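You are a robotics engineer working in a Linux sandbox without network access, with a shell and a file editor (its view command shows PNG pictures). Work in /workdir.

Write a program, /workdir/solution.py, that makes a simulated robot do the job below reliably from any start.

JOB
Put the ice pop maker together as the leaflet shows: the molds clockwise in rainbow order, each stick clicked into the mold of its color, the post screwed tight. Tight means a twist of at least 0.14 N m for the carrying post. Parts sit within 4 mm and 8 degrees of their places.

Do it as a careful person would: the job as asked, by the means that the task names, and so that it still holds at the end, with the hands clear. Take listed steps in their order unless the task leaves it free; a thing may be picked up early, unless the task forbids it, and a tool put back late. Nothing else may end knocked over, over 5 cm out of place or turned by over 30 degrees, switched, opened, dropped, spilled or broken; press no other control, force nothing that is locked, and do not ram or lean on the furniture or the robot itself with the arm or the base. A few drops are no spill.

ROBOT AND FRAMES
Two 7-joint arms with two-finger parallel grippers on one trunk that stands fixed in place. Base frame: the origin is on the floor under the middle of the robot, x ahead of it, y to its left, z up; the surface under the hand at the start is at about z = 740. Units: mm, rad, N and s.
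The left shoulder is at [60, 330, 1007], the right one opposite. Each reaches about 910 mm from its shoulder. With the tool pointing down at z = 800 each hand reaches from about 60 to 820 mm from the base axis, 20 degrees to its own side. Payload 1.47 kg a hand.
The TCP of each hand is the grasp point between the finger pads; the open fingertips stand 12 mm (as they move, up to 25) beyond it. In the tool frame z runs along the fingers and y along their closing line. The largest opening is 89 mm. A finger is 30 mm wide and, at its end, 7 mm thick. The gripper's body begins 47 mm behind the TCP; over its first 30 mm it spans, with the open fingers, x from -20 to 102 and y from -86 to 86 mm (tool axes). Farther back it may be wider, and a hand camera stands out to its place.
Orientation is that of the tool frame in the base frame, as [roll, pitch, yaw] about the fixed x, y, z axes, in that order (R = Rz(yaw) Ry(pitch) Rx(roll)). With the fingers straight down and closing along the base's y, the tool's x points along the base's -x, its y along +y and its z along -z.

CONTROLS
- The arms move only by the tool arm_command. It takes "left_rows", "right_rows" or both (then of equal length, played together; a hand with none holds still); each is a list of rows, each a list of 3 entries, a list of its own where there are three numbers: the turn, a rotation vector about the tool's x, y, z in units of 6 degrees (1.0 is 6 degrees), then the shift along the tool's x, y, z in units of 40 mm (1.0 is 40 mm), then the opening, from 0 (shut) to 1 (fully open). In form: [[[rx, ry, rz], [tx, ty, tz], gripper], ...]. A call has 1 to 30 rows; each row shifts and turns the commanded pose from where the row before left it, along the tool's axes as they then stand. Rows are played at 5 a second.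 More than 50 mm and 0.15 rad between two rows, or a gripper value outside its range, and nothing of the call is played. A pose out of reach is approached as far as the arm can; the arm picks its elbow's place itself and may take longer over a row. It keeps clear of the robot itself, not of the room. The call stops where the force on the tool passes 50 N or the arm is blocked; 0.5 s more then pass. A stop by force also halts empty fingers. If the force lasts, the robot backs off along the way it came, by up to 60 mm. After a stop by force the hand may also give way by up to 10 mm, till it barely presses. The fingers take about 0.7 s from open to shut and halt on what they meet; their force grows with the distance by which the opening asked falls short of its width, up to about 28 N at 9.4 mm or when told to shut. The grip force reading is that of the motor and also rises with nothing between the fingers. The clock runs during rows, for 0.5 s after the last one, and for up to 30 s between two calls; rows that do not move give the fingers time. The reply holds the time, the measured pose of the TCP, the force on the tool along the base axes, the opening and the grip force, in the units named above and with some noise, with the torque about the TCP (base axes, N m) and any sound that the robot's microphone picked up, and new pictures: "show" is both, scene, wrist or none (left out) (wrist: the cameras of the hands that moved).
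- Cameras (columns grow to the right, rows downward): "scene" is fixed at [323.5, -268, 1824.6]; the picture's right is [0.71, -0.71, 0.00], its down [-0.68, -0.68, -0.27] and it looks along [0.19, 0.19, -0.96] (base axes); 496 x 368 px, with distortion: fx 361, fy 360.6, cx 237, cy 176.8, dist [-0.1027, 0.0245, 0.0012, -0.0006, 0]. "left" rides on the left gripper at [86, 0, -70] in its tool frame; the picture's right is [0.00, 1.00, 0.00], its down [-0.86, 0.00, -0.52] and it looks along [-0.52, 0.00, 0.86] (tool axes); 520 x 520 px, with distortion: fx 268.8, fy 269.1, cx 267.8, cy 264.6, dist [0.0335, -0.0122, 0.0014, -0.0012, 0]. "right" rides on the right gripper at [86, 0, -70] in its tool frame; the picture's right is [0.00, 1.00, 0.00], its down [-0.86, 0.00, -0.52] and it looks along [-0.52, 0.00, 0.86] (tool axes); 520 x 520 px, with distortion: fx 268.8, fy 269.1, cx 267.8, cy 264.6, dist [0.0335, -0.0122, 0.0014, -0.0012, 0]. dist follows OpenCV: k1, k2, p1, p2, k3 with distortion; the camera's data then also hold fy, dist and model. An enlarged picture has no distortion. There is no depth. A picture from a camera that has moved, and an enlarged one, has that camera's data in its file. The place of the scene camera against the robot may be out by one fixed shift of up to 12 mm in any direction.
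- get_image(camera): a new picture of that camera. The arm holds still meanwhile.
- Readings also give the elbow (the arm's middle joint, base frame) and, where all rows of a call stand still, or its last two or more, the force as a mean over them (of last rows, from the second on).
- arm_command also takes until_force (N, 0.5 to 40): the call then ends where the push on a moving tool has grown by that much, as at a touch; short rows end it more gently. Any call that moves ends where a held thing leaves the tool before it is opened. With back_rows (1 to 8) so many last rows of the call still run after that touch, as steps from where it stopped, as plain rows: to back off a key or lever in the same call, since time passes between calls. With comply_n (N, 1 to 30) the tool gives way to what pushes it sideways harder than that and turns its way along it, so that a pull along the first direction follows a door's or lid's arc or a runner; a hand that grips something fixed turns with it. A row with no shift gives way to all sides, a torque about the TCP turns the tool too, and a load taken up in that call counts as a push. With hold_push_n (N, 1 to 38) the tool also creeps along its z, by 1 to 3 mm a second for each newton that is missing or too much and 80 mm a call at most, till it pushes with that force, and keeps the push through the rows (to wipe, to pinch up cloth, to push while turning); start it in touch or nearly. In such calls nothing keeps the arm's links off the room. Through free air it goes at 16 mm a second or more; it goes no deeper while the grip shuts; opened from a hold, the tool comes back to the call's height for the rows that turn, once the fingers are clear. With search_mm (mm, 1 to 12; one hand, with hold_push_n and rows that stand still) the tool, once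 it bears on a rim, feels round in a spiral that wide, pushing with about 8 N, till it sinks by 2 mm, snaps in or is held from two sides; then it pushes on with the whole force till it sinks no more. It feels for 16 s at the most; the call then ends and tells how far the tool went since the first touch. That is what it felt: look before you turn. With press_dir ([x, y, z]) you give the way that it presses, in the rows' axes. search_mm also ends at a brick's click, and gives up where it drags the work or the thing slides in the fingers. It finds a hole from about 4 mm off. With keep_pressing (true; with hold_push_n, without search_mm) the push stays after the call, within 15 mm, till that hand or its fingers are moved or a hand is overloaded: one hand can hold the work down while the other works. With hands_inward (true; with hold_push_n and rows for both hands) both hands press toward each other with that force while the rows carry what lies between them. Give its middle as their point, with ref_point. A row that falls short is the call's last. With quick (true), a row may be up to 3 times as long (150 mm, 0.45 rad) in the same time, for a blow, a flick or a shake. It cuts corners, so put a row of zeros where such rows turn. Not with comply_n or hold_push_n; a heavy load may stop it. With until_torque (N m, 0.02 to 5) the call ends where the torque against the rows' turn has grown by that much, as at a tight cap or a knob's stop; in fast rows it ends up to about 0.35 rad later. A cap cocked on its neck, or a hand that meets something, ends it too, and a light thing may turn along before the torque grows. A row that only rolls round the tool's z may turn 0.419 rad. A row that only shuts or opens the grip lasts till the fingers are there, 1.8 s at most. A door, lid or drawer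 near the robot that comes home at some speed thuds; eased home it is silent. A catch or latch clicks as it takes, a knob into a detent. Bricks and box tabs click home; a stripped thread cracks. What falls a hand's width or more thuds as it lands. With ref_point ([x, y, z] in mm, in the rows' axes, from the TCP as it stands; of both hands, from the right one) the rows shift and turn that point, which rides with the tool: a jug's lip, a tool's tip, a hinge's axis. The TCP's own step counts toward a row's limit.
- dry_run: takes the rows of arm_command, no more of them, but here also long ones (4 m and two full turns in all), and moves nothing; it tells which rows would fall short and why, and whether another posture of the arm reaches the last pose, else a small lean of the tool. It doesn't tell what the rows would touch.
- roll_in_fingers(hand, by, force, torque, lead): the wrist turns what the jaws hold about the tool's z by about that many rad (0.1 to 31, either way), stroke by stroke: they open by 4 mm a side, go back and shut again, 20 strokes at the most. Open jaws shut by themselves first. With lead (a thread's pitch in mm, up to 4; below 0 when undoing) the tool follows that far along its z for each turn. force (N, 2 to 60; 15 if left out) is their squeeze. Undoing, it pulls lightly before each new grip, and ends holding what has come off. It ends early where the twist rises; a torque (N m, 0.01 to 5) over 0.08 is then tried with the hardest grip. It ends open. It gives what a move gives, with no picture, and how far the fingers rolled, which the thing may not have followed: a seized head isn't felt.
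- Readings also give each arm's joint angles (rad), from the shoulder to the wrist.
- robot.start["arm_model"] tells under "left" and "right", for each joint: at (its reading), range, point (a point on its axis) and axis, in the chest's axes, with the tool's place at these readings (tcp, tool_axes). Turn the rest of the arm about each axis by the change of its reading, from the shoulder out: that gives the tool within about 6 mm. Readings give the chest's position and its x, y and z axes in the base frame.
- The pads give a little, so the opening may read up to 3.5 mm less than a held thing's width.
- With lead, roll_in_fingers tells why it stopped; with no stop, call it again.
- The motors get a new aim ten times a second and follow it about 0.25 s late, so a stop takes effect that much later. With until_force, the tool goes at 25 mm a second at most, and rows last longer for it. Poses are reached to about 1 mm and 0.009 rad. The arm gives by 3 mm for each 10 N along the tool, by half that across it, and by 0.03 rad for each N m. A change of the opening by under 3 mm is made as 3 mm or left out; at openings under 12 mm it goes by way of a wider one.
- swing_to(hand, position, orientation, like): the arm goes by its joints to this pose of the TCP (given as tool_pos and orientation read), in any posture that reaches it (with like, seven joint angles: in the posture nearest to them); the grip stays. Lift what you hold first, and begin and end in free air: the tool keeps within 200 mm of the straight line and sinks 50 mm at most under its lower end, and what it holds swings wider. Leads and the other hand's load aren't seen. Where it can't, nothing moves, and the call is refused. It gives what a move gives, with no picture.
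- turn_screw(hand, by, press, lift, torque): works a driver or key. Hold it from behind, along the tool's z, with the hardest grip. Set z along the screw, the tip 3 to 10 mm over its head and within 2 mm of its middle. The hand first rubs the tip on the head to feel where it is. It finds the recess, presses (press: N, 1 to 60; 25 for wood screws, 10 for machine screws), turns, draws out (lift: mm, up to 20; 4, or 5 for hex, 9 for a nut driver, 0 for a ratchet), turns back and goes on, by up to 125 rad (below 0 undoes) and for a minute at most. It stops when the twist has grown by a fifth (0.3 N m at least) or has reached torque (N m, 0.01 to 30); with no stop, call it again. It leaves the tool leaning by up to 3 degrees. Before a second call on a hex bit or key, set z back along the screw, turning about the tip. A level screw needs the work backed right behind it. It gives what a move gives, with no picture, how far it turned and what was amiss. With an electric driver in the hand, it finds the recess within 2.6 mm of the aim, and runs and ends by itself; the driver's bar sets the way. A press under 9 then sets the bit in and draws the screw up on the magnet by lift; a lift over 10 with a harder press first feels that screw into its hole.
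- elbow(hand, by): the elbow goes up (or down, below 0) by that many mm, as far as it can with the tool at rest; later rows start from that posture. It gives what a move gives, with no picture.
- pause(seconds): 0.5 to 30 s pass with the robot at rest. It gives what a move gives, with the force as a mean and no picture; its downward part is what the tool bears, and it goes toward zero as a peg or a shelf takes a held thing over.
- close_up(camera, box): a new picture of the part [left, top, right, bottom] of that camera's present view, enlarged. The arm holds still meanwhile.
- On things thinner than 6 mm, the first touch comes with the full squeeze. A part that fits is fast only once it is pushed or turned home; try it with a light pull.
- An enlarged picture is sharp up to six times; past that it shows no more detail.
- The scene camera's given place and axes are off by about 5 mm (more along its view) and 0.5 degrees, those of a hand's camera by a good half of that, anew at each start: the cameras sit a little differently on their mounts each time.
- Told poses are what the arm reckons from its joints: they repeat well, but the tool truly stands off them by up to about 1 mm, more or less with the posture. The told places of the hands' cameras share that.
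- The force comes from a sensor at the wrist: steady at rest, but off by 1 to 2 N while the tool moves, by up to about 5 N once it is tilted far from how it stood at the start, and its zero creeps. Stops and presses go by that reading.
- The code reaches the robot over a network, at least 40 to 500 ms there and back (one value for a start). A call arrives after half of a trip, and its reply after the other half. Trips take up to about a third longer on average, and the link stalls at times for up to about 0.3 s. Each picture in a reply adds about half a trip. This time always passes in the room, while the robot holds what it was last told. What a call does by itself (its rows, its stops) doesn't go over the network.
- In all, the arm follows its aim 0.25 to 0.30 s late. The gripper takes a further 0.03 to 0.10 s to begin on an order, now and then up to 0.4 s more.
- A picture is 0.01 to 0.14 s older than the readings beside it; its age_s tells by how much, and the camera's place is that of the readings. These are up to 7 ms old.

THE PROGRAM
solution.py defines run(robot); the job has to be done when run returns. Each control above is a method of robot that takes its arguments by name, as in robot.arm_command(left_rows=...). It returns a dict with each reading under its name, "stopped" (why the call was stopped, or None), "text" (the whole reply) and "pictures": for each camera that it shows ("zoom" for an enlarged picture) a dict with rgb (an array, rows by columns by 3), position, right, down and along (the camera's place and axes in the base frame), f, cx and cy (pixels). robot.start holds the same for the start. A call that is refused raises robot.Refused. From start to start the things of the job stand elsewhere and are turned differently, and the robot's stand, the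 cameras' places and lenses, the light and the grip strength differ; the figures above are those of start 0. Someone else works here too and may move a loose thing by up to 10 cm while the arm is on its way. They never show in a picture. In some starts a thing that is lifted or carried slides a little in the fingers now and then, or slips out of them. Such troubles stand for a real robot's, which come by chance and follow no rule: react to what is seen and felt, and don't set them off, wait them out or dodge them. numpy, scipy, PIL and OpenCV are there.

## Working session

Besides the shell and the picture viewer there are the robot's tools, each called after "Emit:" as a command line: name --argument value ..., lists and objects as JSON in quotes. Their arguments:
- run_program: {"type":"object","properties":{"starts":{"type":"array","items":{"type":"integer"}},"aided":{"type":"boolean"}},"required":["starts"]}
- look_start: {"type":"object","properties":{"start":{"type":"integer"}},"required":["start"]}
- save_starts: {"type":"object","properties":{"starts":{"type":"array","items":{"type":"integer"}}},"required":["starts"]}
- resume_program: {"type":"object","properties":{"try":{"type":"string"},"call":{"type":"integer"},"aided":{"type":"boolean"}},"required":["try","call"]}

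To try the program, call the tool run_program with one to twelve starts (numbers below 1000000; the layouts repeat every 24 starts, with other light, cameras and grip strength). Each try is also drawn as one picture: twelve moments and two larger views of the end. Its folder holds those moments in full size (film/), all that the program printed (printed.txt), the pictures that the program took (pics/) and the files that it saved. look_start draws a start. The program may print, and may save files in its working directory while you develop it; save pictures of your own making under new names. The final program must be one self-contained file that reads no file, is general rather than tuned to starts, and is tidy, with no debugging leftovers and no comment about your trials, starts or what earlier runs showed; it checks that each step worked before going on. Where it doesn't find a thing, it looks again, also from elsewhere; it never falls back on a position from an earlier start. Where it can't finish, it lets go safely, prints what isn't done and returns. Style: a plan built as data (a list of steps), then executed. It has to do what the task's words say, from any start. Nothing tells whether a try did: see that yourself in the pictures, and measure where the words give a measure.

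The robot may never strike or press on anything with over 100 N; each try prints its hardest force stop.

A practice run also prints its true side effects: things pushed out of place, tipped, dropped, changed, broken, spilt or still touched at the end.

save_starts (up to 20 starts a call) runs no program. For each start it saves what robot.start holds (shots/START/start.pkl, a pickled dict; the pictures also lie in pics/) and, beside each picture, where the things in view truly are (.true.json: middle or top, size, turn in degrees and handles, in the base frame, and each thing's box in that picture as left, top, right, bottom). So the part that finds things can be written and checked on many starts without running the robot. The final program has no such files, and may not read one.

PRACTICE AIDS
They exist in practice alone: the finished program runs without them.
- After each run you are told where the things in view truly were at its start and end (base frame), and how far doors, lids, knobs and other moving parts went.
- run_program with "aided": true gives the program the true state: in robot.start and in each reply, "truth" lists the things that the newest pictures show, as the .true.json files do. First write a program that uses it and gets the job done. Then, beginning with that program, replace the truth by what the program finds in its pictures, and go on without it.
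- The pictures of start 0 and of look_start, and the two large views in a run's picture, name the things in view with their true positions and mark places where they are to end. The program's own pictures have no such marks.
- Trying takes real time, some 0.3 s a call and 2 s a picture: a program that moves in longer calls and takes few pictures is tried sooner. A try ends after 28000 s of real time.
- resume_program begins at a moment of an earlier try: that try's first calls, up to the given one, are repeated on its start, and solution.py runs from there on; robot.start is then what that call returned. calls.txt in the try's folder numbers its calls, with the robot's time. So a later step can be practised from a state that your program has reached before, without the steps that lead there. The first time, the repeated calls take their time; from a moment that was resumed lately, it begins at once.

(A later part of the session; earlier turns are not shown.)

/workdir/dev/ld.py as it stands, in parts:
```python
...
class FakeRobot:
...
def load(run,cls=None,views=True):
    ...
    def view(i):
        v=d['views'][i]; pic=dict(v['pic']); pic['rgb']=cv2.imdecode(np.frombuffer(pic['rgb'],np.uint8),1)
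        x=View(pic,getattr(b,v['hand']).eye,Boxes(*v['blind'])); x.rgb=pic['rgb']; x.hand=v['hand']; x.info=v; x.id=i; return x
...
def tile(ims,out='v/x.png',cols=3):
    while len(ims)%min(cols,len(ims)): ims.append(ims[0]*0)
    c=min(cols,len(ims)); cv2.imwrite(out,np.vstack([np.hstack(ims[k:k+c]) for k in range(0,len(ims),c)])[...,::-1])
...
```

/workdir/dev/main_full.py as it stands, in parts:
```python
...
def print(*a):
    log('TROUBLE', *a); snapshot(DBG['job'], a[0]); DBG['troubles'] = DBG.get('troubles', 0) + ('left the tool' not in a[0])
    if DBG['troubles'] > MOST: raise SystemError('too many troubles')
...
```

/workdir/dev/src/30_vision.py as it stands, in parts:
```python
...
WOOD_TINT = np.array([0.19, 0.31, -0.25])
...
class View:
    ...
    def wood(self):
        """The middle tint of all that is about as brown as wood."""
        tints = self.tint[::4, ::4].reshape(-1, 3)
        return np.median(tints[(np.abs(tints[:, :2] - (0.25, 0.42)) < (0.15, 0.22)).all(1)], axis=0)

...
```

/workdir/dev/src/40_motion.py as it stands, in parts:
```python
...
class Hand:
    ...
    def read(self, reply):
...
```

```bash
cd /workdir && cat dev/src/70_job.py
```

```text
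# ---------------------------------------------------------------- handling the things

THREAD_PITCH, TIGHT, KNOB_OPENING, CLICK_FORCE = 2.0, 0.2, 44.0, 40.0
# Heights over the seat: from where a part goes down slowly, and below which it is past the rim.
DESCENT = {POST: (15, 8), MOLD: (5, 4), STICK: (11, 4.8)}


class Job(Planner):
    """The skills of which the job is made."""

    def __init__(self, robot):
        super().__init__(robot)
        self.stand_in_doubt = True

    def approach(self, hand, T):
        """Goes on to a pose, feeling for anything in the way."""
        if self.glide(hand, T, 6, until_force=6)['stopped']:
            if apart(hand.pose, T)[0] > 3.5:
                self.glide(hand, hand.pose @ shift(z=-50))
                raise Trouble(f'the {hand.name} hand touched something on its way')
            self.glide(hand, hand.pose @ shift(z=-0.8))

    def close_on(self, hand, thing, grip):
        self.set_fingers(hand, 0)
        if not max(grip.width - 6, 0.3) < hand.gap < grip.width + 5:
            self.let_go(hand, grip.opening)
            raise Trouble(f'the {hand.name} hand missed the {thing.name}')
        hand.held, hand.grip, hand.width = thing, inv(thing.pose) @ hand.pose, grip.width

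    def let_go(self, hand, opening=None):
        """Opens a little and draws the hand back along its fingers."""
        hand.held = None
        self.set_fingers(hand, opening or max(hand.width + 10, 13))
        self.glide(hand, hand.pose @ shift(z=-BACK), 20)

    def notice_loss(self, hand):
        """Tells whether the hand has lost its part, which is then taken to lie below it."""
        if hand.held in self.parts and hand.gap < max(hand.width - 6, 0.3):
            part, hand.held = hand.held, None
            part.pose = shift(z=TABLE_Z + 20 - part.pose[2, 3]) @ part.pose
            return True
        return False

    def check_hold(self, hand):
        part = hand.held
        if self.notice_loss(hand):
            raise Trouble(f'the {part.name} slipped out of the {hand.name} hand')

    def behold(self, hand, lookers, over_stand=False):
        """Makes sure that the hand still has its part, and sees how it sits in the fingers. Gives the views."""
        self.check_hold(hand)
        focus = np.vstack([hand.held.points, self.stand.points]) if over_stand else hand.held.points
        views = [self.look(looker, focus) for looker in lookers]
        if over_stand and not self.follow_stand(views):
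            raise Trouble('the stand is not where it was')
        if not self.measure_grip(hand, views):
            raise Trouble(f'the {hand.held.name} is not seen in the {hand.name} hand')
        return views

    def still_there(self, hand, thing):
        """Looks whether a thing is where it was seen; if the camera is too low or blocked to tell, it is taken to be."""
        before, view = thing.pose, self.look(hand)
        if view.pose[2, 3] < TABLE_Z + 75:
            return True
        self.notice_changes(view)
        in_sight = view.shows(placed(before, thing.shape.points), self.screens(thing)).mean() > 0.4
        return thing.pose is before and not (in_sight and self.shown(thing, view) < POOR)

    def take(self, hand, thing, grip):
        """Grips a thing where it was seen, looking on the way whether it is still there."""
        T = thing.pose @ grip.tool
        self.shunned.append(T)
        self.go(hand, T @ WAY_IN[-1])
        self.set_fingers(hand, grip.opening)
        if not self.still_there(hand, thing):
            raise Trouble(f'the {thing.name} is not where it was')
        self.approach(hand, T)
        if not self.still_there(hand, thing):
            self.glide(hand, T @ WAY_IN[-1], 15)
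            raise Trouble(f'the {thing.name} is not where it was')
        self.close_on(hand, thing, grip)
        self.shunned.pop()

    def pick(self, part):
        self.locate(part)
        self.ready_stand()
        hand, grip = self.choose_pick(part)
        self.park(hand.other)
        self.take(hand, part, grip)
        hand.grip = grip.tool
        self.glide(hand, WAY_UP[-1] @ hand.pose, 15)
        return hand

    def pass_on(self, giver, grip, meeting):
        """Hands a part over in the air and gives the hand that has it then."""
        part, taker = giver.held, giver.other
        self.park(taker)
        self.go(giver, meeting @ giver.grip)
        self.check_hold(giver)
        if not self.travel(taker, part.pose @ grip.tool @ shift(z=-BACK - 30)):
            self.go(taker, part.pose @ grip.tool @ WAY_IN[-1])
        self.set_fingers(taker, max(grip.opening, 60))
        planned = part.pose
        self.behold(giver, self.hands)
        if apart(planned, part.pose)[0] > 15 or not self.passes(Grip(giver.grip, giver.width), [grip]):
            self.park(taker)
            return giver
        taker.opening = grip.opening
        self.glide(taker, part.pose @ grip.tool @ WAY_IN[-1], still=3)
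        self.approach(taker, part.pose @ grip.tool)
        self.close_on(taker, part, grip)
        self.let_go(giver)
        giver.opening = FULL_GAP
        self.back_off(giver, 30, still=2)
        self.behold(taker, self.hands)
        self.park(giver)
        return taker

    def fetch(self, part):
        """Gets the part into a hand that can set it in, and gives that hand."""
        hand = next((hand for hand in self.hands if hand.held is part), None) or self.pick(part)
        self.check_hold(hand)
        self.ready_stand()
        for _ in range(5):
            cost, step = self.route(hand, part, Grip(hand.grip, hand.width), 2, {})
            if step is None:
                break
            hand = self.pass_on(hand, *step)
        if step is not None or cost == np.inf:
            self.put_down(hand)
            raise Trouble(f'the {part.name} could not be set in from that hold')
        return hand

    def put_down(self, hand):
        self.park(hand.other)
        spot = next((T for T in self.free_spots(hand)[:12] if self.travel(hand, shift(z=60) @ T)), None)
        if spot is None:
            raise Trouble(f'there is no room to put the {hand.held.name} down')
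        self.glide(hand, spot, 4, until_force=4)
        self.let_go(hand)

    def ready_stand(self):
        """Makes sure of where the stand is, and slides it to where both hands reach every pocket and can steady it."""
        if not self.stand_in_doubt:
            return
        free = [hand for hand in self.hands if not hand.held]
        self.locate_stand(min(free, key=lambda hand: hand is not self.nearer_hand(self.stand)))
        handle = self.post if self.post.done else self.stand
        options = sorted(((grip, hand) for hand in free for grip in self.picks(hand, handle)), key=lambda o: o[0].cost)[:40]
        for enough, move in itertools.product((all, any), self.stand_moves()):
            if self.post.done or enough(self.steadying_grips(hand, move, 4) for hand in free):
                if np.allclose(move, np.eye(4)) or any(self.slide_stand(hand, handle, grip, move) for grip, hand in options):
                    break
        self.stand_in_doubt = False

    def slide_stand(self, hand, handle, grip, move):
        """Moves the stand over the table with this grip. Tells whether the grip was fit for it."""
        before, things = self.stand.pose, self.clutter(self.stand, *self.riders())
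        path = np.array([between(handle.pose @ grip.tool, move @ handle.pose @ grip.tool, share) for share in np.linspace(0, 1, 8)])
        path = np.vstack([path, path[-1] @ WAY_IN])[None]
        if clearance([grip], path, things)[0] < 5 or not self.reachable(hand, path, things + hand.other.boxes_at(hand.other.rest))[0]:
            return False
        self.park(hand.other)
        self.take(hand, handle, grip)
        start = hand.pose
        self.glide(hand, shift(z=3 * (handle is self.post)) @ move @ start, 10, until_force=12)
        self.glide(hand, shift(z=start[2, 3] - hand.pose[2, 3]) @ hand.pose)
        after = hand.pose @ inv(start) @ before
        self.note_stand(shift(*after[:2, 3], before[2, 3]) @ turn('z', yaw_of(after)))
        self.let_go(hand)
        self.locate_stand(hand)
        return True

    def bring_over_seat(self, hand):
        """Carries the held part to above its seat, and gives its turn there."""
        part = hand.held
        if not hand.other.held:
            self.park(hand.other)
        for _, spin in self.settings(hand, part, [Grip(hand.grip, hand.width)]):
            if self.travel(hand, shift(z=HOVER[part.shape]) @ self.stand.pose @ part.seat @ turn('z', spin) @ hand.grip):
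                self.check_hold(hand)
                return turn('z', spin)
        raise Trouble(f'the {part.name} cannot be brought over its seat')

    def watchers(self, hand):
        """Lets the other camera watch the held part from the side, if it can. Gives the hands that watch."""
        part, down = hand.held, shift(z=-HOVER[hand.held.shape])
        points = np.vstack([part.points, placed(shift(z=-35), part.points)])
        points = points[points[:, 2] < part.pose[2, 3]]
        screens = self.screens(part) + hand.arm_boxes() + gripper_boxes(hand.gap).at(down @ hand.pose)
        if hand.other.held or self.find_view(hand.other, points, 260, [self.look(hand)], screens, rolled=0, spread=1.35):
            return [hand, hand.other]
        return [hand]

    def line_up(self, hand, spin, lookers):
        """Lines the held part up over its seat, and gives the tool's pose for the seat."""
        part = hand.held
        for _ in range(4):
            views = self.behold(hand, lookers, over_stand=True)
            if not self.settings(hand, part, [Grip(hand.grip, hand.width)]):
                raise Trouble(f'the {part.name} has slid in the fingers')
            seat = self.place_for(part, views) @ spin @ hand.grip
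            above = shift(z=HOVER[part.shape]) @ seat
            distance, angle = apart(hand.pose, above)
            self.glide(hand, above, 8)
            if distance < 6 and angle < 0.08:
                return seat
        raise Trouble(f'the {part.name} does not hold still in the fingers')

    def lower(self, hand, seat):
        """Lowers the held part till it touches, slowly at the last. Gives the rest of the way to its seat."""
        if not self.glide(hand, shift(z=DESCENT[hand.held.shape][0]) @ seat, 3, until_force=5)['stopped']:
            self.glide(hand, shift(z=-8) @ seat, 1.5, until_force=4)
        self.check_hold(hand)
        return (hand.pose - seat)[2, 3]

    def feel_way_in(self, hand, seat):
        """Feels round for the opening, where the part has landed on its rim."""
        down = (hand.pose[:3, :3].T @ -UP).tolist()
        self.play(hand, [[[0, 0, 0], [0, 0, 0]]] * 3, hold_push_n=8, search_mm=4, press_dir=down)
        return (hand.pose - seat)[2, 3]

    def set_in(self, hand):
        """Sets the held part into its seat, as far as it goes without force. Gives the hands that watch."""
        part, spin = hand.held, self.bring_over_seat(hand)
        lookers = self.watchers(hand)
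        seat, home = self.line_up(hand, spin, lookers), DESCENT[part.shape][1]
        if self.lower(hand, seat) > home and self.feel_way_in(hand, seat) > home + 2.8:
            raise Trouble(f'the {part.name} caught on a rim')
        return lookers

    def leave_in_seat(self, hand, part, lookers):
        """Lets go after a part was set in, and looks whether it sits as it should."""
        self.let_go(hand)
        self.set_fingers(hand, 75)
        part.seated = True
        self.note_stand(self.stand.pose)
        views = [self.look(looker, np.vstack([part.points, self.stand.points])) for looker in lookers]
        if not (self.follow_stand(views) and self.check_seat(part, views)):
            views = joined(self.locate_stand(looker) for looker in self.hands)
            if not self.check_seat(part, views):
                raise Trouble(f'the {part.name} does not sit in its place')

    def hold_stand(self, hand):
        """Takes hold of the stand from the side, out of the way of the hand that turns the post."""
        self.locate_stand(hand)
        for grip in self.steadying_grips(hand)[:8]:
            if self.travel(hand, self.stand.pose @ grip.tool @ WAY_IN[-1]):
                return self.take(hand, self.stand, grip)
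        raise Trouble('the stand cannot be held')

    def start_post(self):
        """Sets the post on the stud of the steadied stand, and gives the hand that has its knob."""
        hand = self.fetch(self.post)
        self.park(hand)
        self.hold_stand(hand.other)
        self.set_in(hand)
        self.post.seated = True
        return hand

    def retake_post(self):
        """Steadies the stand and grips the knob of the post that already stands on its stud."""
        self.ready_stand()
        hand = next((hand for hand in self.hands[::-1] if self.steadying_grips(hand.other)), self.right)
        self.hold_stand(hand.other)
        for grip, spin in self.settings(hand, self.post, TOP_GRIPS[POST][:1])[:1]:
            self.take(hand, self.post, Grip(shift(z=3) @ turn('z', spin) @ grip.tool, grip.width))
        if hand.held is not self.post:
            raise Trouble("the post's knob cannot be reached")
        return hand

    def post_is_down(self, hand):
        """Touches the knob from above with shut fingers, to feel whether the post has gone all the way down."""
        top = frame(-UP, hand.pose[:3, 0], placed(self.stand.pose @ self.post.seat, (0, 0, 74 + tip_reach(0))))
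        self.glide(hand, shift(z=18) @ top)
        self.set_fingers(hand, 0)
        self.glide(hand, shift(z=-6) @ top, 1.5, until_force=3)
        height = (hand.pose - top)[2, 3]
        self.glide(hand, shift(z=50) @ top)
        return height < 3.2

    def screw_post(self, post):
        """Turns the post down, stroke by stroke on the side away from the steadying hand, till the twist is reached.

        A post that was started before is first turned back by a stroke, in case it is cocked."""
        again = post.seated
        hand = self.retake_post() if again else self.start_post()
        knob = placed(post.pose, (0, 0, 62))
        start = frame(-UP, hand.pose[:3, 0], (knob[0], knob[1], hand.pose[2, 3]))
        hand.held, tight = None, False
        if again or apart(hand.pose, start)[1] > 0.04:
            self.set_fingers(hand, KNOB_OPENING)
            if again:
                self.glide(hand, start @ turn('z', STROKE))
                self.set_fingers(hand, 0)
            self.glide(hand, start, 5)
        for _ in range(18):
            stopped = self.call('roll_in_fingers', hand=hand.name, by=STROKE, lead=THREAD_PITCH, torque=TIGHT)['stopped']
            hand.opening = hand.gap
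            if stopped:
                tight = 'torque asked' in stopped
                break
            start[2, 3] -= THREAD_PITCH * STROKE / (2 * np.pi) * (start[2, 3] - self.stand.pose[2, 3] > 165)
            self.glide(hand, start)
        self.set_fingers(hand, KNOB_OPENING)
        down = self.post_is_down(hand)
        self.park(hand)
        self.leave_in_seat(hand.other, post, [hand.other])
        if not (tight and down):
            raise Trouble('the post is not screwed home')

    def place_mold(self, mold):
        hand = self.fetch(mold)
        self.leave_in_seat(hand, mold, self.set_in(hand))

    def brings_along(self, hand, mold, lookers):
        """Lifts the held stick a little, and tells whether its mold comes along."""
        low, up = hand.pose, shift(z=10)
        self.glide(hand, up @ low)
        views = [self.look(looker, mold.points) for looker in lookers]
        stays, rises = (support(views, MOLD, mold.cue, T, self.screens(mold), 2.0) for T in (mold.pose, up @ mold.pose))
        self.glide(hand, low, 2, until_force=4)
        return rises > stays

    def place_stick(self, stick):
        """Sets a stick into its mold and presses ever harder till it clicks."""
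        hand, snaps = self.fetch(stick), self.snaps
        lookers = self.set_in(hand)
        touch = hand.pose
        for depth in np.arange(3, 30, 1.5):
            if self.snaps > snaps or hand.force[2] > CLICK_FORCE or self.glide(hand, shift(z=-depth) @ touch, 3, still=1)['stopped']:
                break
        self.glide(hand, shift(z=1) @ hand.pose)
        if self.snaps == snaps and not self.brings_along(hand, self.molds[self.sticks.index(stick)], lookers):
            raise Trouble(f'the {stick.name} did not click')
        self.leave_in_seat(hand, stick, lookers)

    def recover(self, unload):
        """After a trouble: sees what is still held, and gets the hands into free air.

        A loose part stays in its hand unless it is to be put down."""
        self.stand_in_doubt = True
        for hand in sorted(self.hands, key=lambda hand: hand.held is self.stand):
            if hand.held is self.stand or hand.held and hand.held.seated:
                self.let_go(hand)
            self.notice_loss(hand)
            cramped = self.room(hand, hand.joints) < 10
            if cramped and hand.held:
                self.glide(hand, shift(z=70) @ hand.pose, 15)
            elif cramped:
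                self.back_off(hand, 50)
        order = sorted(self.hands, key=lambda hand: hand.held is not None)
        for _ in range(3):
            stuck = [hand for hand in order if not self.withdraw(hand)]
            for hand in stuck:
                if not self.withdraw(hand):
                    self.glide(hand, shift(z=40) @ hand.pose, 10, until_force=8)
        for hand in self.hands:
            if hand.held and unload:
                self.put_down(hand)
                self.park(hand)

    def inspect(self):
        """Looks the stand over with both cameras; a part that is not seen in its seat is no longer done."""
        views = joined(self.locate_stand(hand) for hand in self.hands)
        covered = [mold for mold, stick in zip(self.molds, self.sticks) if stick.seated]
        for part in self.riders():
            if part not in covered:
                part.done &= self.check_seat(part, views)
```

```bash
cd /workdir && cat dev/src/80_plan.py dev/build.sh dev/debug.py dev/main_full.py dev/ld.py dev/sm.sh dev/ed.py
```

```text
# ---------------------------------------------------------------- the plan

ROUNDS, TRIES = 3, 6


def make_plan(job):
    """The steps in the leaflet's order, each as (what is to be done, the skill, the part, the parts it rests on)."""
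    return ([('screw the post tight', job.screw_post, job.post, [])]
            + [(f'put the {mold.name} in its pocket', job.place_mold, mold, []) for mold in job.molds]
            + [(f'click the {stick.name} into its mold', job.place_stick, stick, [mold])
               for mold, stick in zip(job.molds, job.sticks)])


def attempt(job, title, skill, *arguments):
    """Tries a step a few times, and tells whether it worked."""
    for count in range(1, TRIES + 1):
        try:
            skill(*arguments)
            return True
        except (Trouble, job.robot.Refused) as trouble:
            print(f'{title}: {trouble}')
        for _ in range(3):
            try:
                job.recover(unload=count % 2 == 0)
                break
            except (Trouble, job.robot.Refused) as trouble:
                print(f'getting the hands free: {trouble}')
    return False


def run(robot):
    job = Job(robot)
    plan = make_plan(job)
    if attempt(job, 'find the things', job.survey):
        for _ in range(ROUNDS):
            for title, skill, part, below in plan:
                if not part.done and all(other.done for other in below):
                    part.done = attempt(job, title, skill, part)
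            attempt(job, 'look the work over', job.inspect)
            if all(part.done for part in job.parts):
                break
    attempt(job, 'take the hands away', job.recover, True)
    for title, _, part, _ in plan:
        if not part.done:
            print(f'not done: {title}')
#!/bin/bash
# build.sh final | build.sh <extra files...>
cd /workdir
if [ "$1" = final ]; then cat dev/src/*.py > solution.py; else cat dev/src/*.py dev/debug.py "$@" > solution.py; fi
python3 -m py_compile solution.py && wc -l solution.py


# ================= development only
import pickle, time, traceback
np.set_printoptions(precision=1, suppress=True, linewidth=200)
DBG = dict(views=[], truth={}, t=0.0, events=[], n=0)
DBG['log'] = []
def log(*a): DBG['log'].append(' '.join(str(x) for x in ('[%4.0f #%d]' % (DBG['t'], DBG['n']),) + a))
_call = Bench.call
def call(self, control, **a):
    DBG['n'] += 1
    try: r = _call(self, control, **a)
    except self.robot.Refused as e:
        log('REFUSED', control, str(e)[:200]); raise
    DBG['t'] = r.get('time', DBG['t'])
    if r.get('truth'):
        DBG['now'] = {t['name']: t for t in r['truth']}; DBG['truth'].update(DBG['now'])
    if r.get('pictures'): DBG['pic'] = list(r['pictures'].values())[0]
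    if r.get('stopped'): log('stopped', control, r['stopped'].replace('the force on the tool changed by as much as was asked; the commanded pose now lies on the row\'s line, as far along as the tool got', 'touch'))
    DBG['reply'] = r
    DBG.setdefault('trace', []).append((DBG['n'], DBG['t'], control, self.left.joints, self.right.joints, max([len(v) for k, v in a.items() if 'rows' in k] + [0])))
    for line in r['text'].split('\n'):
        if 'leant' in line or 'hardest press' in line and line != DBG.get('pressed'): log('LEANT', line[:200]); DBG['pressed'] = line
    if self.plates.halves.size and control in ('arm_command', 'swing_to'):
        g = self.right.chain.links(self.right.joints).gap(self.walls)[0]
        if g < 8: log('NEAR WALL %.0f' % g, control, self.right.joints.round(2).tolist())
    if a.get('until_force') == 3: DBG['touch'] = r[[k for k in a if 'rows' in k][0][:-5] + '_tool_pos'][2] - 740 - 168 - tip_reach(0)
    return r
Bench.call = call
_look = Bench.look
def look(self, hand, focus=None):
    v = _look(self, hand, focus); v.id = len(DBG['views'])
    pic = dict(DBG['pic']); pic['rgb'] = cv2.imencode('.jpg', np.asarray(pic['rgb']), [cv2.IMWRITE_JPEG_QUALITY, 97, cv2.IMWRITE_JPEG_SAMPLING_FACTOR, cv2.IMWRITE_JPEG_SAMPLING_FACTOR_444])[1].tobytes()
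    DBG['views'].append(dict(hand=hand.name, pic=pic, blind=(v.blind.poses, v.blind.halves), truth=DBG.get('now'), call=DBG['n'], tool=hand.pose,
                             things={t.name: t.pose for t in [self.stand] + self.parts}))
    return v
Bench.look = look
def tname(t): return {'stand': 'ice pop stand', 'post': 'carrying post'}.get(t.name, t.name)
def terr(t, T=None):
    T = t.pose if T is None else T
    r = DBG['truth'].get(tname(t))
    if r is None or T is None: return '-'
    c = T[:3, 3] + (T[:3, 2] * 17 if t.name == 'stand' else 0)
    return 'err %s tilt %.0f/%d' % (c - r['centre'], np.degrees(np.arccos(np.clip(T[2, 2], -1, 1))), r['tilt'])
def state(b):
    B = lambda x: (x.poses, x.halves)
    return dict(things={t.name: t.pose for t in [b.stand] + b.parts}, eyes={h.name: (h.eye.mount, h.eye.white) for h in b.hands},
                boxes={k: B(getattr(b, k)) for k in ('walls', 'plates', 'troughs', 'pegs', 'leaflet', 'cloth')},
                start={k: v for k, v in b.robot.start.items() if k != 'pictures'})
def dump(b):
    pickle.dump(dict(state(b), views=DBG['views'], truth=DBG['truth'], events=DBG['events'], trace=DBG.get('trace')), open('data.pkl', 'wb'))
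def desc(g): return 'w%.0f play%.0f cost%.1f z%.0f lean%.0f' % (g.width, g.play, g.cost, (g.tool @ shift(z=tip_reach(g.width) - 10))[2, 3], np.degrees(np.arccos(np.clip(-g.tool[2, 2], -1, 1))))
def delta(A, B):
    D = inv(A) @ B
    return '%s %s' % (D[:3, 3], np.degrees(Rot.from_matrix(D[:3, :3]).as_rotvec()))
def wrap(cls, name, after, before=None):
    f = getattr(cls, name)
    def g(self, *a, **k):
        pre = before(self, *a, **k) if before else None
        r = f(self, *a, **k)
        after(self, r, pre, *a, **k)
        return r
    setattr(cls, name, g)
wrap(Finder, 'locate', lambda s, r, pre, p: log('located', p.name, terr(p), ['%d:%.2f' % (v.id, s.shown(p, v)) for v in r]))
wrap(Planner, 'choose_pick', lambda s, r, pre, p: log('pick', p.name, r[0].name, desc(r[1]), 'tilt %.0f' % np.degrees(np.arccos(-(p.pose @ r[1].tool)[2, 2]))))
wrap(Finder, 'measure_grip', lambda s, r, pre, h, V: log('grip', h.name, [v.id for v in V], 'gap', h.gap, 'score %s %.2f' % ('' if r else 'FAIL', support(V, h.held.shape, h.held.cue, h.held.pose, s.screens(h.held))), 'moved', delta(inv(pre) @ shift(z=0), inv(h.grip)), terr(h.held)), lambda s, h, V: h.grip)
wrap(Finder, 'follow_stand', lambda s, r, pre, V: log('stand', r, [v.id for v in V], delta(pre, s.stand.pose), terr(s.stand)), lambda s, V: s.stand.pose)
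wrap(Job, 'pass_on', lambda *a: None, lambda s, h, g, H: log('pass', h.name, desc(g), H[:3, 3]))
def _cs(s, r, pre, p, V):
    place = s.stand.pose @ p.seat
    T = refine(V, p.shape, p.cue, place, s.screens(p), (6, 4, 2, 1.5), (1, 1, 4, 0.03, 0.03, 0.001) if p is s.post else (2, 2, 3, 0.04, 0.04, 0.1))
    log('seat', p.name, r, [v.id for v in V], '%.2f' % support(V, p.shape, p.cue, T, s.screens(p)), delta(place, T), terr(p, place))
wrap(Finder, 'check_seat', _cs)
wrap(Job, 'slide_stand', lambda s, r, pre, h, hd, g, m: r and log('slid', h.name, hd.name, desc(g), delta(pre, s.stand.pose)), lambda s, *a: s.stand.pose)
wrap(Job, 'lower', lambda s, r, pre, h, *a: log('lowered', '%.1f' % r, h.force))
wrap(Job, 'feel_way_in', lambda s, r, pre, h, *a: log('FELT', '%.1f' % r, h.force, delta(pre, h.pose), DBG['reply']['text'][:200].split('\n')[0]), lambda s, h, *a: h.pose)
wrap(Finder, 'place_for', lambda s, r, pre, p, V: p in s.sticks and log('mold at', delta(s.stand.pose @ p.seat, r), terr(s.molds[s.sticks.index(p)], r @ inv(STICK_IN_MOLD))))
wrap(Job, 'watchers', lambda s, r, pre, h: len(r) < 2 and log('NO WATCHER'))
wrap(Job, 'post_is_down', lambda s, r, pre, h: log('post down', r, '%.1f' % DBG['touch'], terr(s.post, s.stand.pose @ s.post.seat)))
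wrap(Job, 'put_down', lambda *a: None, lambda s, h: log('PUT DOWN', h.held.name))
wrap(Job, 'take', lambda *a: None, lambda s, h, t, g: log('hold', h.name, desc(g), (t.pose @ g.tool)[:3, 2]) if t is s.stand else None)
def snapshot(b, why):
    DBG['events'].append(dict(why=str(why), call=DBG['n'], things={t.name: (t.pose, t.seated) for t in [b.stand] + b.parts},
                              hands={h.name: dict(joints=h.joints, gap=h.gap, pose=h.pose, grip=h.grip, width=h.width, held=h.held and h.held.name) for h in b.hands}))
_go = Bench.go
def go(self, hand, T):
    DBG['goal'] = (hand.name, T)
    try: _go(self, hand, T)
    except Trouble as e:
        if 'no clear way' in str(e): snapshot(self, 'go'); DBG['events'][-1]['goal'] = (hand.name, T)
        raise
Bench.go = go
_run, _Job, _print = run, Job, print
def print(*a):
    log('TROUBLE', *a); snapshot(DBG['job'], a[0]); DBG['troubles'] = DBG.get('troubles', 0) + ('left the tool' not in a[0])
    if DBG['troubles'] > MOST: raise SystemError('too many troubles')
MOST = 7
def Job(robot):
    DBG['job'] = _Job(robot); return DBG['job']
def _survey(s, r, pre):
    log('survey', '; '.join('%s %s' % (p.name, terr(p)[4:]) for p in s.parts))
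wrap(Finder, 'survey', _survey)
for _name in ('find_stand', 'find_leaflet', 'find_boards', 'find_table'):
    def _w(f, name):
        def g(*a):
            r = f(*a)
            log(name, r if name == 'find_table' else ['%.2f %s' % (s, T[:2, 3]) for s, T in (r if name == 'find_boards' else [r])]); return r
        return g
    globals()[_name] = _w(globals()[_name], _name)
_glide = Bench.glide
def glide(self, hand, T, *a, **k):
    r = _glide(self, hand, T, *a, **k)
    if 'heard' in r['text']: log(r['text'][r['text'].index('heard'):].split('\n')[0], hand.force)
    return r
Bench.glide = glide
def run(robot):
    try: _run(robot)
    except SystemError: log('GAVE UP')
    except Exception: _print(traceback.format_exc()[-600:]); log('CRASH', traceback.format_exc()[-1500:])
    log('END', sum(p.done for p in DBG['job'].parts), 'cpu %.0f' % time.process_time(), 'MB', __import__('resource').getrusage(0).ru_maxrss // 1024)
    dump(DBG['job']); open('log.txt', 'w').write('\n'.join(DBG['log']) + '\n')
import pickle,sys,time,glob
for f in sorted(glob.glob('dev/src/*.py')): exec(compile(open(f).read(),f,'exec'))
np.set_printoptions(precision=1,suppress=True,linewidth=170)
src=open('dev/vt.py').read(); exec(src[src.index('def draw'):src.index('def loadv')]); exec(src[src.index('def crop'):src.index('def calibrated')])
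class FakeRobot:
    class Refused(Exception): pass
    def __init__(s,start): s.start=start
def load(run,cls=None,views=True):
    d=pickle.load(open(glob.glob(f'runs/{run}/data.pkl')[-1],'rb'))
    b=(cls or globals().get('Job',Finder))(FakeRobot(d['start']))
    for h in b.hands: h.eye.mount,h.eye.white=d['eyes'][h.name]
    for k,v in d['boxes'].items(): setattr(b,k,Boxes(*v))
    b.by={t.name:t for t in [b.stand]+b.parts}
    for k,T in d['things'].items(): b.by[k].pose=T
    b.d=d; b.truth=d['truth']
    def view(i):
        v=d['views'][i]; pic=dict(v['pic']); pic['rgb']=cv2.imdecode(np.frombuffer(pic['rgb'],np.uint8),1)
        x=View(pic,getattr(b,v['hand']).eye,Boxes(*v['blind'])); x.rgb=pic['rgb']; x.hand=v['hand']; x.info=v; x.id=i; return x
    b.view=view
    return b
def tname(t): return {'stand': 'ice pop stand', 'post': 'carrying post'}.get(t.name, t.name)
def terr(b,t,T=None):
    T=t.pose if T is None else T
    if T is None: return None
    return T[:3,3]+(T[:3,2]*17 if t.name=='stand' else 0)-b.truth[tname(t)]['centre']
def restore(b,k):
    e=b.d['events'][k]
    for n,(T,s) in e['things'].items(): b.by[n].pose,b.by[n].seated=T,s
    for h in b.hands:
        for a,v in e['hands'][h.name].items(): setattr(h,a,b.by[v] if a=='held' and v else v)
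    return e
def desc(g): return 'w%.0f play%.0f cost%.1f z%.0f lean%.0f'%(g.width,g.play,g.cost,(g.tool@shift(z=tip_reach(g.width)-10))[2,3],np.degrees(np.arccos(np.clip(-g.tool[2,2],-1,1))))
def why(b,p,h=None,n=12):
    h=h or b.nearer_hand(p)
    tilts=np.arccos(-(p.pose@tools_of(GRIPS[p.shape]))[:,0,2,2].clip(-1,1))
    G=[(g.but(0,3.5),t) for g,t in zip(GRIPS[p.shape],tilts) if t<1.05]
    gs=[g for g,_ in G]; T=p.pose@tools_of(gs)
    names={t.name:t.boxes for t in [b.stand]+b.parts if t is not p and t.pose is not None}; names.update(leaf=b.leaflet,walls=b.walls,troughs=b.troughs,arm=h.other.boxes_at(h.other.rest))
    ok=b.reachable(h,np.hstack([T,T@WAY_IN[-1],WAY_UP[-1]@T]),b.clutter(p)+b.table+b.walls)
    fl=clearance(gs,T,b.table+b.plates,False)
    gaps={k:clearance(gs,T@WAY_IN,v) for k,v in names.items()}; up=clearance(gs,WAY_UP@T,b.clutter(p),False)
    worst=np.min([fl,up]+list(gaps.values()),axis=0)-20*~ok
    for i in np.argsort(-worst)[:n]:
        print(desc(gs[i]),'tilt%.0f floor %.1f up %.1f'%(np.degrees(G[i][1]),fl[i],up[i]),ok[i],T[i,0,:3,2],{k:round(float(v[i]),1) for k,v in gaps.items() if v[i]<6})
def show(b,ids,things,out='v/x.png',size=400,cols=4):
    ims=[]
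    for i in ids:
        v=b.view(i); im=cv2.resize(v.smooth.clip(0,255).astype(np.uint8),None,fx=2,fy=2,interpolation=cv2.INTER_CUBIC)
        for t in things:
            T=v.info['things'][t.name] if not isinstance(t,tuple) else t[1]; t=t[0] if isinstance(t,tuple) else t
            if T is None: continue
            for px in v.project(outline(v,t.shape,T,Boxes())[0])[0]: cv2.circle(im,tuple(np.round(px*2+0.5).astype(int).tolist()),1,(255,0,255),-1)
        im=cv2.resize(im,(size,size),interpolation=cv2.INTER_AREA); cv2.putText(im,str(i),(4,16),0,0.55,(255,255,255),2); ims.append(im)
    while len(ims)%min(cols,len(ims)): ims.append(ims[0]*0)
    c=min(cols,len(ims)); cv2.imwrite(out,np.vstack([np.hstack(ims[k:k+c]) for k in range(0,len(ims),c)])[...,::-1])
def tile(ims,out='v/x.png',cols=3):
    while len(ims)%min(cols,len(ims)): ims.append(ims[0]*0)
    c=min(cols,len(ims)); cv2.imwrite(out,np.vstack([np.hstack(ims[k:k+c]) for k in range(0,len(ims),c)])[...,::-1])
def zoomed(v,t,T,size=400,cue=False,screens=Boxes(),pad=25,more=()):
    px=v.project(placed(T,t.shape.points))[0]; c=(px.min(0)+px.max(0))/2; s=size/(np.ptp(px,axis=0).max()+2*pad)
    M=np.array([[s,0,size/2-s*c[0]],[0,s,size/2-s*c[1]]])
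    src=np.dstack([v.cue(t.cue)*255]*3) if cue else v.smooth*(1.0 if v.smooth.mean()>90 else 1.4)
    im=cv2.warpAffine(src.clip(0,255).astype(np.uint8),M,(size,size),flags=cv2.INTER_CUBIC)
    for U,col in [(T,(255,0,255))]+[(U,(0,255,255)) for U in more]:
        for p in v.project(outline(v,t.shape,U,screens)[0])[0]: cv2.circle(im,tuple(np.round(M@np.r_[p,1]).astype(int).tolist()),1,col,-1)
    cv2.putText(im,str(v.id),(4,16),0,0.55,(255,255,255),2); return im
#!/bin/bash
# sm.sh RUN : short summary of the logs
for d in $(ls -d /workdir/runs/$1_start* | sort -V); do echo "== ${d##*/} $(grep END $d/log.txt)"; grep -E "TROUBLE|CRASH|GAVE|FELT|NO WATCHER|PUT DOWN|Error|LEANT|NEAR WALL|blocked" $d/log.txt | sed -E 's/TROUBLE (screw|put|click) the ([a-z]+( mold| stick)?)[^:]*:/\2:/; s/the (left|right) arm was stopped.*left the tool.*/SLIP/' | cut -c1-${2:-130}; done
def sub(path, old, new, count=1):
    s = open(path).read()
    assert s.count(old) >= 1, (path, old[:70])
    assert count != 1 or s.count(old) == 1, ('many', path, old[:70])
    open(path, 'w').write(s.replace(old, new))
def method(path, name, new):
    """Replace a whole method (4-space indented def) by new text."""
    import re
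    s = open(path).read()
    m = re.search(r'^    def %s\(.*?(?=^    def |^    @|^\S|\Z)' % name, s, re.S | re.M)
    assert m, name
    tail = m.group(0)[len(m.group(0).rstrip('\n')):]
    open(path, 'w').write(s[:m.start()] + (new.strip('\n') + tail if new else '') + s[m.end():])
def function(path, name, new):
    import re
    s = open(path).read()
    m = re.search(r'^def %s\(.*?(?=^\S|\Z)' % name, s, re.S | re.M)
    assert m, name
    tail = m.group(0)[len(m.group(0).rstrip('\n')):]
    open(path, 'w').write(s[:m.start()] + (new.strip('\n') + tail if new else '') + s[m.end():])
H, R, S, V, M, F, G, J, P = ['/workdir/dev/src/%s.py' % n for n in ('00_head', '10_robot', '20_shapes', '30_vision', '40_motion', '50_finding', '60_grips', '70_job', '80_plan')]
```

```bash
cd /workdir && ls -la runs/025_start2 runs/025_start4 && dev/sm.sh 025 170 && grep -n -E "#4[0-4][0-9]\]" runs/025_start2/log.txt | cut -c1-220
```

```text
runs/025_start2:
total 22644
drwxr-xr-x  2 agent agent     4096 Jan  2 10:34 .
drwxr-xr-x 86 agent agent     4096 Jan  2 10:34 ..
-rw-r--r--  1 agent agent    13781 Jan  1  1970 calls.txt
-rw-r--r--  1 agent agent 21597747 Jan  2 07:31 data.pkl
-rw-r--r--  1 agent agent  1440581 Jan  1  1970 film.png
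-rw-r--r--  1 agent agent    15224 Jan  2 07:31 log.txt
-rw-r--r--  1 agent agent        0 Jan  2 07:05 printed.txt
-rw-r--r--  1 agent agent   106496 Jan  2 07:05 solution.py

runs/025_start4:
total 22248
drwxr-xr-x  2 agent agent     4096 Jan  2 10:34 .
drwxr-xr-x 86 agent agent     4096 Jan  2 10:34 ..
-rw-r--r--  1 agent agent    15366 Jan  1  1970 calls.txt
-rw-r--r--  1 agent agent 21473834 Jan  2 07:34 data.pkl
-rw-r--r--  1 agent agent  1158406 Jan  1  1970 film.png
-rw-r--r--  1 agent agent    16334 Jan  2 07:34 log.txt
-rw-r--r--  1 agent agent        0 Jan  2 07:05 printed.txt
-rw-r--r--  1 agent agent   106496 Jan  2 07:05 solution.py
== 025_start0 [1231 #557] END 11 cpu 125 MB 300
== 025_start2 [1219 #619] END 11 cpu 155 MB 298
[ 877 #430] yellow stick: the yellow stick is not seen in the left hand
[ 902 #443] yellow stick: the yellow stick is not seen in the left hand
[ 913 #446] PUT DOWN yellow stick
== 025_start3 [1027 #533] END 11 cpu 129 MB 293
== 025_start4 [1423 #690] END 11 cpu 153 MB 305
[  33 #18] TROUBLE find the things: the right camera cannot get round the stand
[  72 #38] TROUBLE find the things: the right camera cannot get round the stand
[ 597 #241] yellow mold: the stand is not where it was
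[ 822 #364] blue mold: the blue mold has slid in the fingers
[ 906 #408] blue mold: the blue mold has slid in the fingers
[ 917 #411] PUT DOWN blue mold
[ 929 #415] NEAR WALL -27 arm_command [-0.85, 0.25, -0.11, 2.48, 1.0, 1.32, -2.76]
== 025_start6 [1071 #534] END 11 cpu 126 MB 296
== 025_start23 [1252 #621] END 11 cpu 144 MB 300
[ 963 #457] yellow stick: the stand is not where it was
103:[ 827 #401] located yellow stick err [-0.9 -0.3 -0.5] tilt 90/90 ['119:0.82', '120:0.87']
104:[ 827 #401] pick yellow stick right w14 play7 cost2.7 z-22 lean80 tilt 10
105:[ 840 #408] pass right w20 play6 cost0.0 z26 lean0 [505.  130.9 865.1]
106:[ 850 #414] grip right [123, 124] gap 14.1 score  0.84 moved [ 0.  -0.8  0.4] [-0.  -0.   0.1] err [-0.1  0.4  0.8] tilt 40/40
107:[ 862 #422] grip left [125, 126] gap 18.9 score  0.66 moved [0.1 0.2 0.2] [0.4 0.  0.2] err [-0.1  0.4  1. ] tilt 41/40
108:[ 877 #430] stand True [128, 129] [-0.9 -0.2  0. ] [-0.  -0.   0.8] err [ 0.4  0.4 -0.3] tilt 0/0
109:[ 877 #430] grip left [128, 129] gap 19.2 score FAIL 0.18 moved [-0. -0.  0.] [0. 0. 0.] err [-17.9 -34.9 -31.3] tilt 0/75
110:[ 877 #430] TROUBLE click the yellow stick into its mold: the yellow stick is not seen in the left hand
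111:[ 890 #435] stand True [130] [ 0.8  0.4 -0. ] [-0.  -0.  -0.7] err [ 1.1 -0.1 -0.3] tilt 0/0
112:[ 902 #443] stand True [132, 133] [-0.3 -0.5  0. ] [-0.  -0.   0.1] err [ 0.5 -0.1 -0.3] tilt 0/0
113:[ 902 #443] grip left [132, 133] gap 19.2 score FAIL 0.18 moved [-0. -0.  0.] [0. 0. 0.] err [-17.2 -35.4 -31.9] tilt 0/75
114:[ 902 #443] TROUBLE click the yellow stick into its mold: the yellow stick is not seen in the left hand
115:[ 913 #446] PUT DOWN yellow stick
```

```bash
cd /workdir && cut -c1-200 runs/025_start4/log.txt | sed -n 1,14p | cut -c1-160; echo ...; grep -E "#(2[2-6][0-9]|3[3-9][0-9]|4[0-4][0-9])\]" runs/025_start4/log.txt | cut -c1-200
```

```text
[  33 #18] find_stand ['0.05 [1014.4 -735.5]']
[  33 #18] TROUBLE find the things: the right camera cannot get round the stand
[  72 #38] find_stand ['0.22 [ 290.  -780.5]']
[  72 #38] TROUBLE find the things: the right camera cannot get round the stand
[ 118 #59] find_stand ['0.51 [ 646.8 -118.3]']
[ 139 #69] find_stand ['0.70 [ 648.2 -116.9]']
[ 165 #80] find_stand ['0.66 [ 646.4 -117.3]']
[ 165 #80] find_table (np.float64(1044.0), np.float64(-692.0))
[ 165 #80] find_boards ['0.58 [ 629.7 -367.5]', '0.49 [609.7 151.2]']
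[ 165 #80] find_leaflet ['0.64 [ 814.3 -128.5]']
[ 165 #80] survey post [-1.7 -0.7 -2.6] tilt 84/84; red mold [-1.1 -0.3 -0.1] tilt 0/0; orange mold [-1.2  0.2 -0. ] tilt 0/0; yellow mold [-1.2  2.   0. ] tilt
[ 207 #87] located post err [-0.8  0.1  0.1] tilt 84/84 ['36:0.69', '37:0.60']
[ 212 #90] stand True [38] [ 0.9  0.8 -0. ] [-0.  -0.   0.7] err [-0.2  0.1  0. ] tilt 0/0
[ 225 #91] hold left w50 play7 cost0.2 z27 lean0 [-0.  0. -1.]
...
[ 564 #222] stand True [70, 71] [-0.6  0.2  0. ] [-0.   0.  -0.2] err [-1.5  1.7 -0.3] tilt 0/0
[ 564 #222] seat orange mold True [70, 71] 0.81 [0.6 1.5 0.1] [-0.6  0.  -0.1] err [-2.2  1.8 -0.3] tilt 0/0
[ 574 #228] located yellow mold err [-1.1  0.3 -0.1] tilt 0/0 ['72:0.80', '73:0.77']
[ 574 #228] pick yellow mold left w46 play7 cost0.0 z30 lean5 tilt 5
[ 597 #241] stand False [77, 78] [0. 0. 0.] [-0.  0.  0.] err [ 54.5 105.7  -0.3] tilt 0/0
[ 597 #241] TROUBLE put the yellow mold in its pocket: the stand is not where it was
[ 609 #246] stand False [79] [0. 0. 0.] [-0.  0.  0.] err [ 54.5 105.7  -0.3] tilt 0/0
[ 609 #247] find_stand ['0.60 [ 433.7 -221.4]']
[ 612 #249] stand True [80, 81] [-0.1 -0.2  0. ] [-0.   0.  -0.1] err [-0.5 -0.4  0. ] tilt 0/0
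[ 638 #262] stand True [84] [-0.  -0.1  0. ] [-0.  -0.  -0.2] err [ 0.1 -0.5  0. ] tilt 0/0
[ 638 #262] slid right post w32 play7 cost0.0 z60 lean0 [-109.1   61.2    0. ] [ 0.  -0.  -0.2]
[ 769 #337] located blue mold err [-1.2  0.1  0.4] tilt 88/88 ['109:0.75', '110:0.79']
[ 769 #337] pick blue mold left w27 play7 cost0.6 z13 lean105 tilt 17
[ 784 #344] pass left w46 play6 cost5.0 z34 lean0 [505.2 148.4 858.1]
[ 792 #349] grip left [113, 114] gap 27.2 score  0.64 moved [-0.8 -0.1 -0. ] [ 0.6 -0.4  0.4] err [-0.4  0.2 -1.3] tilt 53/53
[ 805 #357] grip right [115, 116] gap 46.1 score  0.68 moved [-0.5  0.4  1. ] [-1.2  0.2  1. ] err [-0.6 -1.2 -0.4] tilt 53/53
[ 822 #364] stand True [118, 119] [-0.2  0.5 -0. ] [ 0.  -0.   0.3] err [0.1 0.1 0. ] tilt 0/0
[ 822 #364] grip right [118, 119] gap 45.5 score  0.71 moved [-0.4 -1.5  5.7] [-1.1  0.1 -0.8] err [-1.  -0.3 -1.1] tilt 1/0
[ 822 #364] TROUBLE put the blue mold in its pocket: the blue mold has slid in the fingers
[ 833 #369] stand True [120] [-0.2 -1.3  0. ] [-0.  -0.  -0.6] err [-1.2  0.   0. ] tilt 0/0
[ 833 #369] pass right w43 play7 cost0.0 z-6 lean180 [570.1  11.  940.4]
[ 846 #376] grip right [121, 122] gap 45.5 score  0.61 moved [ 0.  -0.5 -1.3] [ 1.2 -0.1  0.1] err [-0.2  1.   0.9] tilt 90/89
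[ 860 #384] grip left [123, 124] gap 42.8 score  0.54 moved [-0.1  1.1  0.5] [ 0.3  0.4 -0.1] err [ 1.1  0.9 -0.4] tilt 90/89
[ 865 #386] pass left w46 play6 cost1.6 z34 lean0 [569.2  13.1 939.8]
[ 865 #387] REFUSED swing_to it found no way there; nothing moved
[ 876 #393] grip left [125, 126] gap 42.8 score  0.59 moved [ 0.2 -3.   1.5] [0.2 0.1 0.6] err [ 0.9 -0.7 -1. ] tilt 90/91
[ 890 #401] grip right [127, 128] gap 46.1 score  0.61 moved [ 0.   1.8 -1.9] [ 0.8 -0.1  0.3] err [-0.8  0.4 -0.4] tilt 90/91
[ 906 #408] stand True [130, 131] [0.2 1.4 0. ] [ 0.  -0.   0.5] err [0.2 0.1 0. ] tilt 0/0
[ 906 #408] grip right [130, 131] gap 45.2 score  0.71 moved [-0.1  1.8 11.1] [1.  0.4 0.3] err [-0.9 -3.9 -2.6] tilt 1/2
[ 906 #408] TROUBLE put the blue mold in its pocket: the blue mold has slid in the fingers
[ 917 #411] PUT DOWN blue mold
[ 929 #415] NEAR WALL -27 arm_command [-0.85, 0.25, -0.11, 2.48, 1.0, 1.32, -2.76]
[ 946 #424] located blue mold err [-0.1  0.3  0.3] tilt 88/88 ['134:0.77', '135:0.85']
[ 948 #426] stand True [136] [-0. -1. -0.] [0.  0.  0.1] err [-0.8 -0.1  0. ] tilt 0/0
[ 948 #426] pick blue mold right w43 play7 cost1.0 z-8 lean90 tilt 2
[ 967 #434] pass right w46 play6 cost1.6 z34 lean0 [578.6 122.1 862.2]
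[ 978 #440] grip right [139, 140] gap 43.2 score  0.65 moved [-0.2  1.8  5.5] [-0.9 -1.  -0.3] err [ 0.3 -0.8 -1.2] tilt 51/50
[ 991 #448] grip left [141, 142] gap 45.5 score  0.62 moved [0.4 0.8 0.1] [ 0.8  0.1 -0. ] err [ 1.2  0.2 -1.6] tilt 51/50
```

```bash
cd /workdir && cat > dev/t8.py <<'EOF'
exec(open('dev/ld.py').read())
b=load('025_start4')
print([(i,v['hand'],v['call']) for i,v in enumerate(b.d['views'][:26])])
ims=[cv2.resize(b.view(i).rgb,(330,330),interpolation=cv2.INTER_AREA) for i in range(16)]
for i,im in enumerate(ims): cv2.putText(im,str(i),(4,16),0,0.55,(255,255,255),2)
tile(ims,cols=4)
print(b.left.eye.white,b.right.eye.white)
for i in (0,4): v=b.view(i); print(v.wood()-WOOD_TINT)
EOF
python3 dev/t8.py
```

```text
[(0, 'left', 3), (1, 'left', 5), (2, 'left', 7), (3, 'left', 9), (4, 'right', 12), (5, 'right', 14), (6, 'right', 16), (7, 'right', 18), (8, 'left', 21), (9, 'left', 24), (10, 'left', 26), (11, 'left', 28), (12, 'right', 31), (13, 'right', 34), (14, 'right', 36), (15, 'right', 38), (16, 'left', 41), (17, 'left', 44), (18, 'left', 47), (19, 'left', 49), (20, 'right', 52), (21, 'right', 55), (22, 'right', 57), (23, 'right', 59), (24, 'right', 61), (25, 'right', 63)]
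[0.1 0.1 4.8] [0.  0.  4.8]
[0.1 0.1 4.8]
[0.1 0.1 4.7]
```

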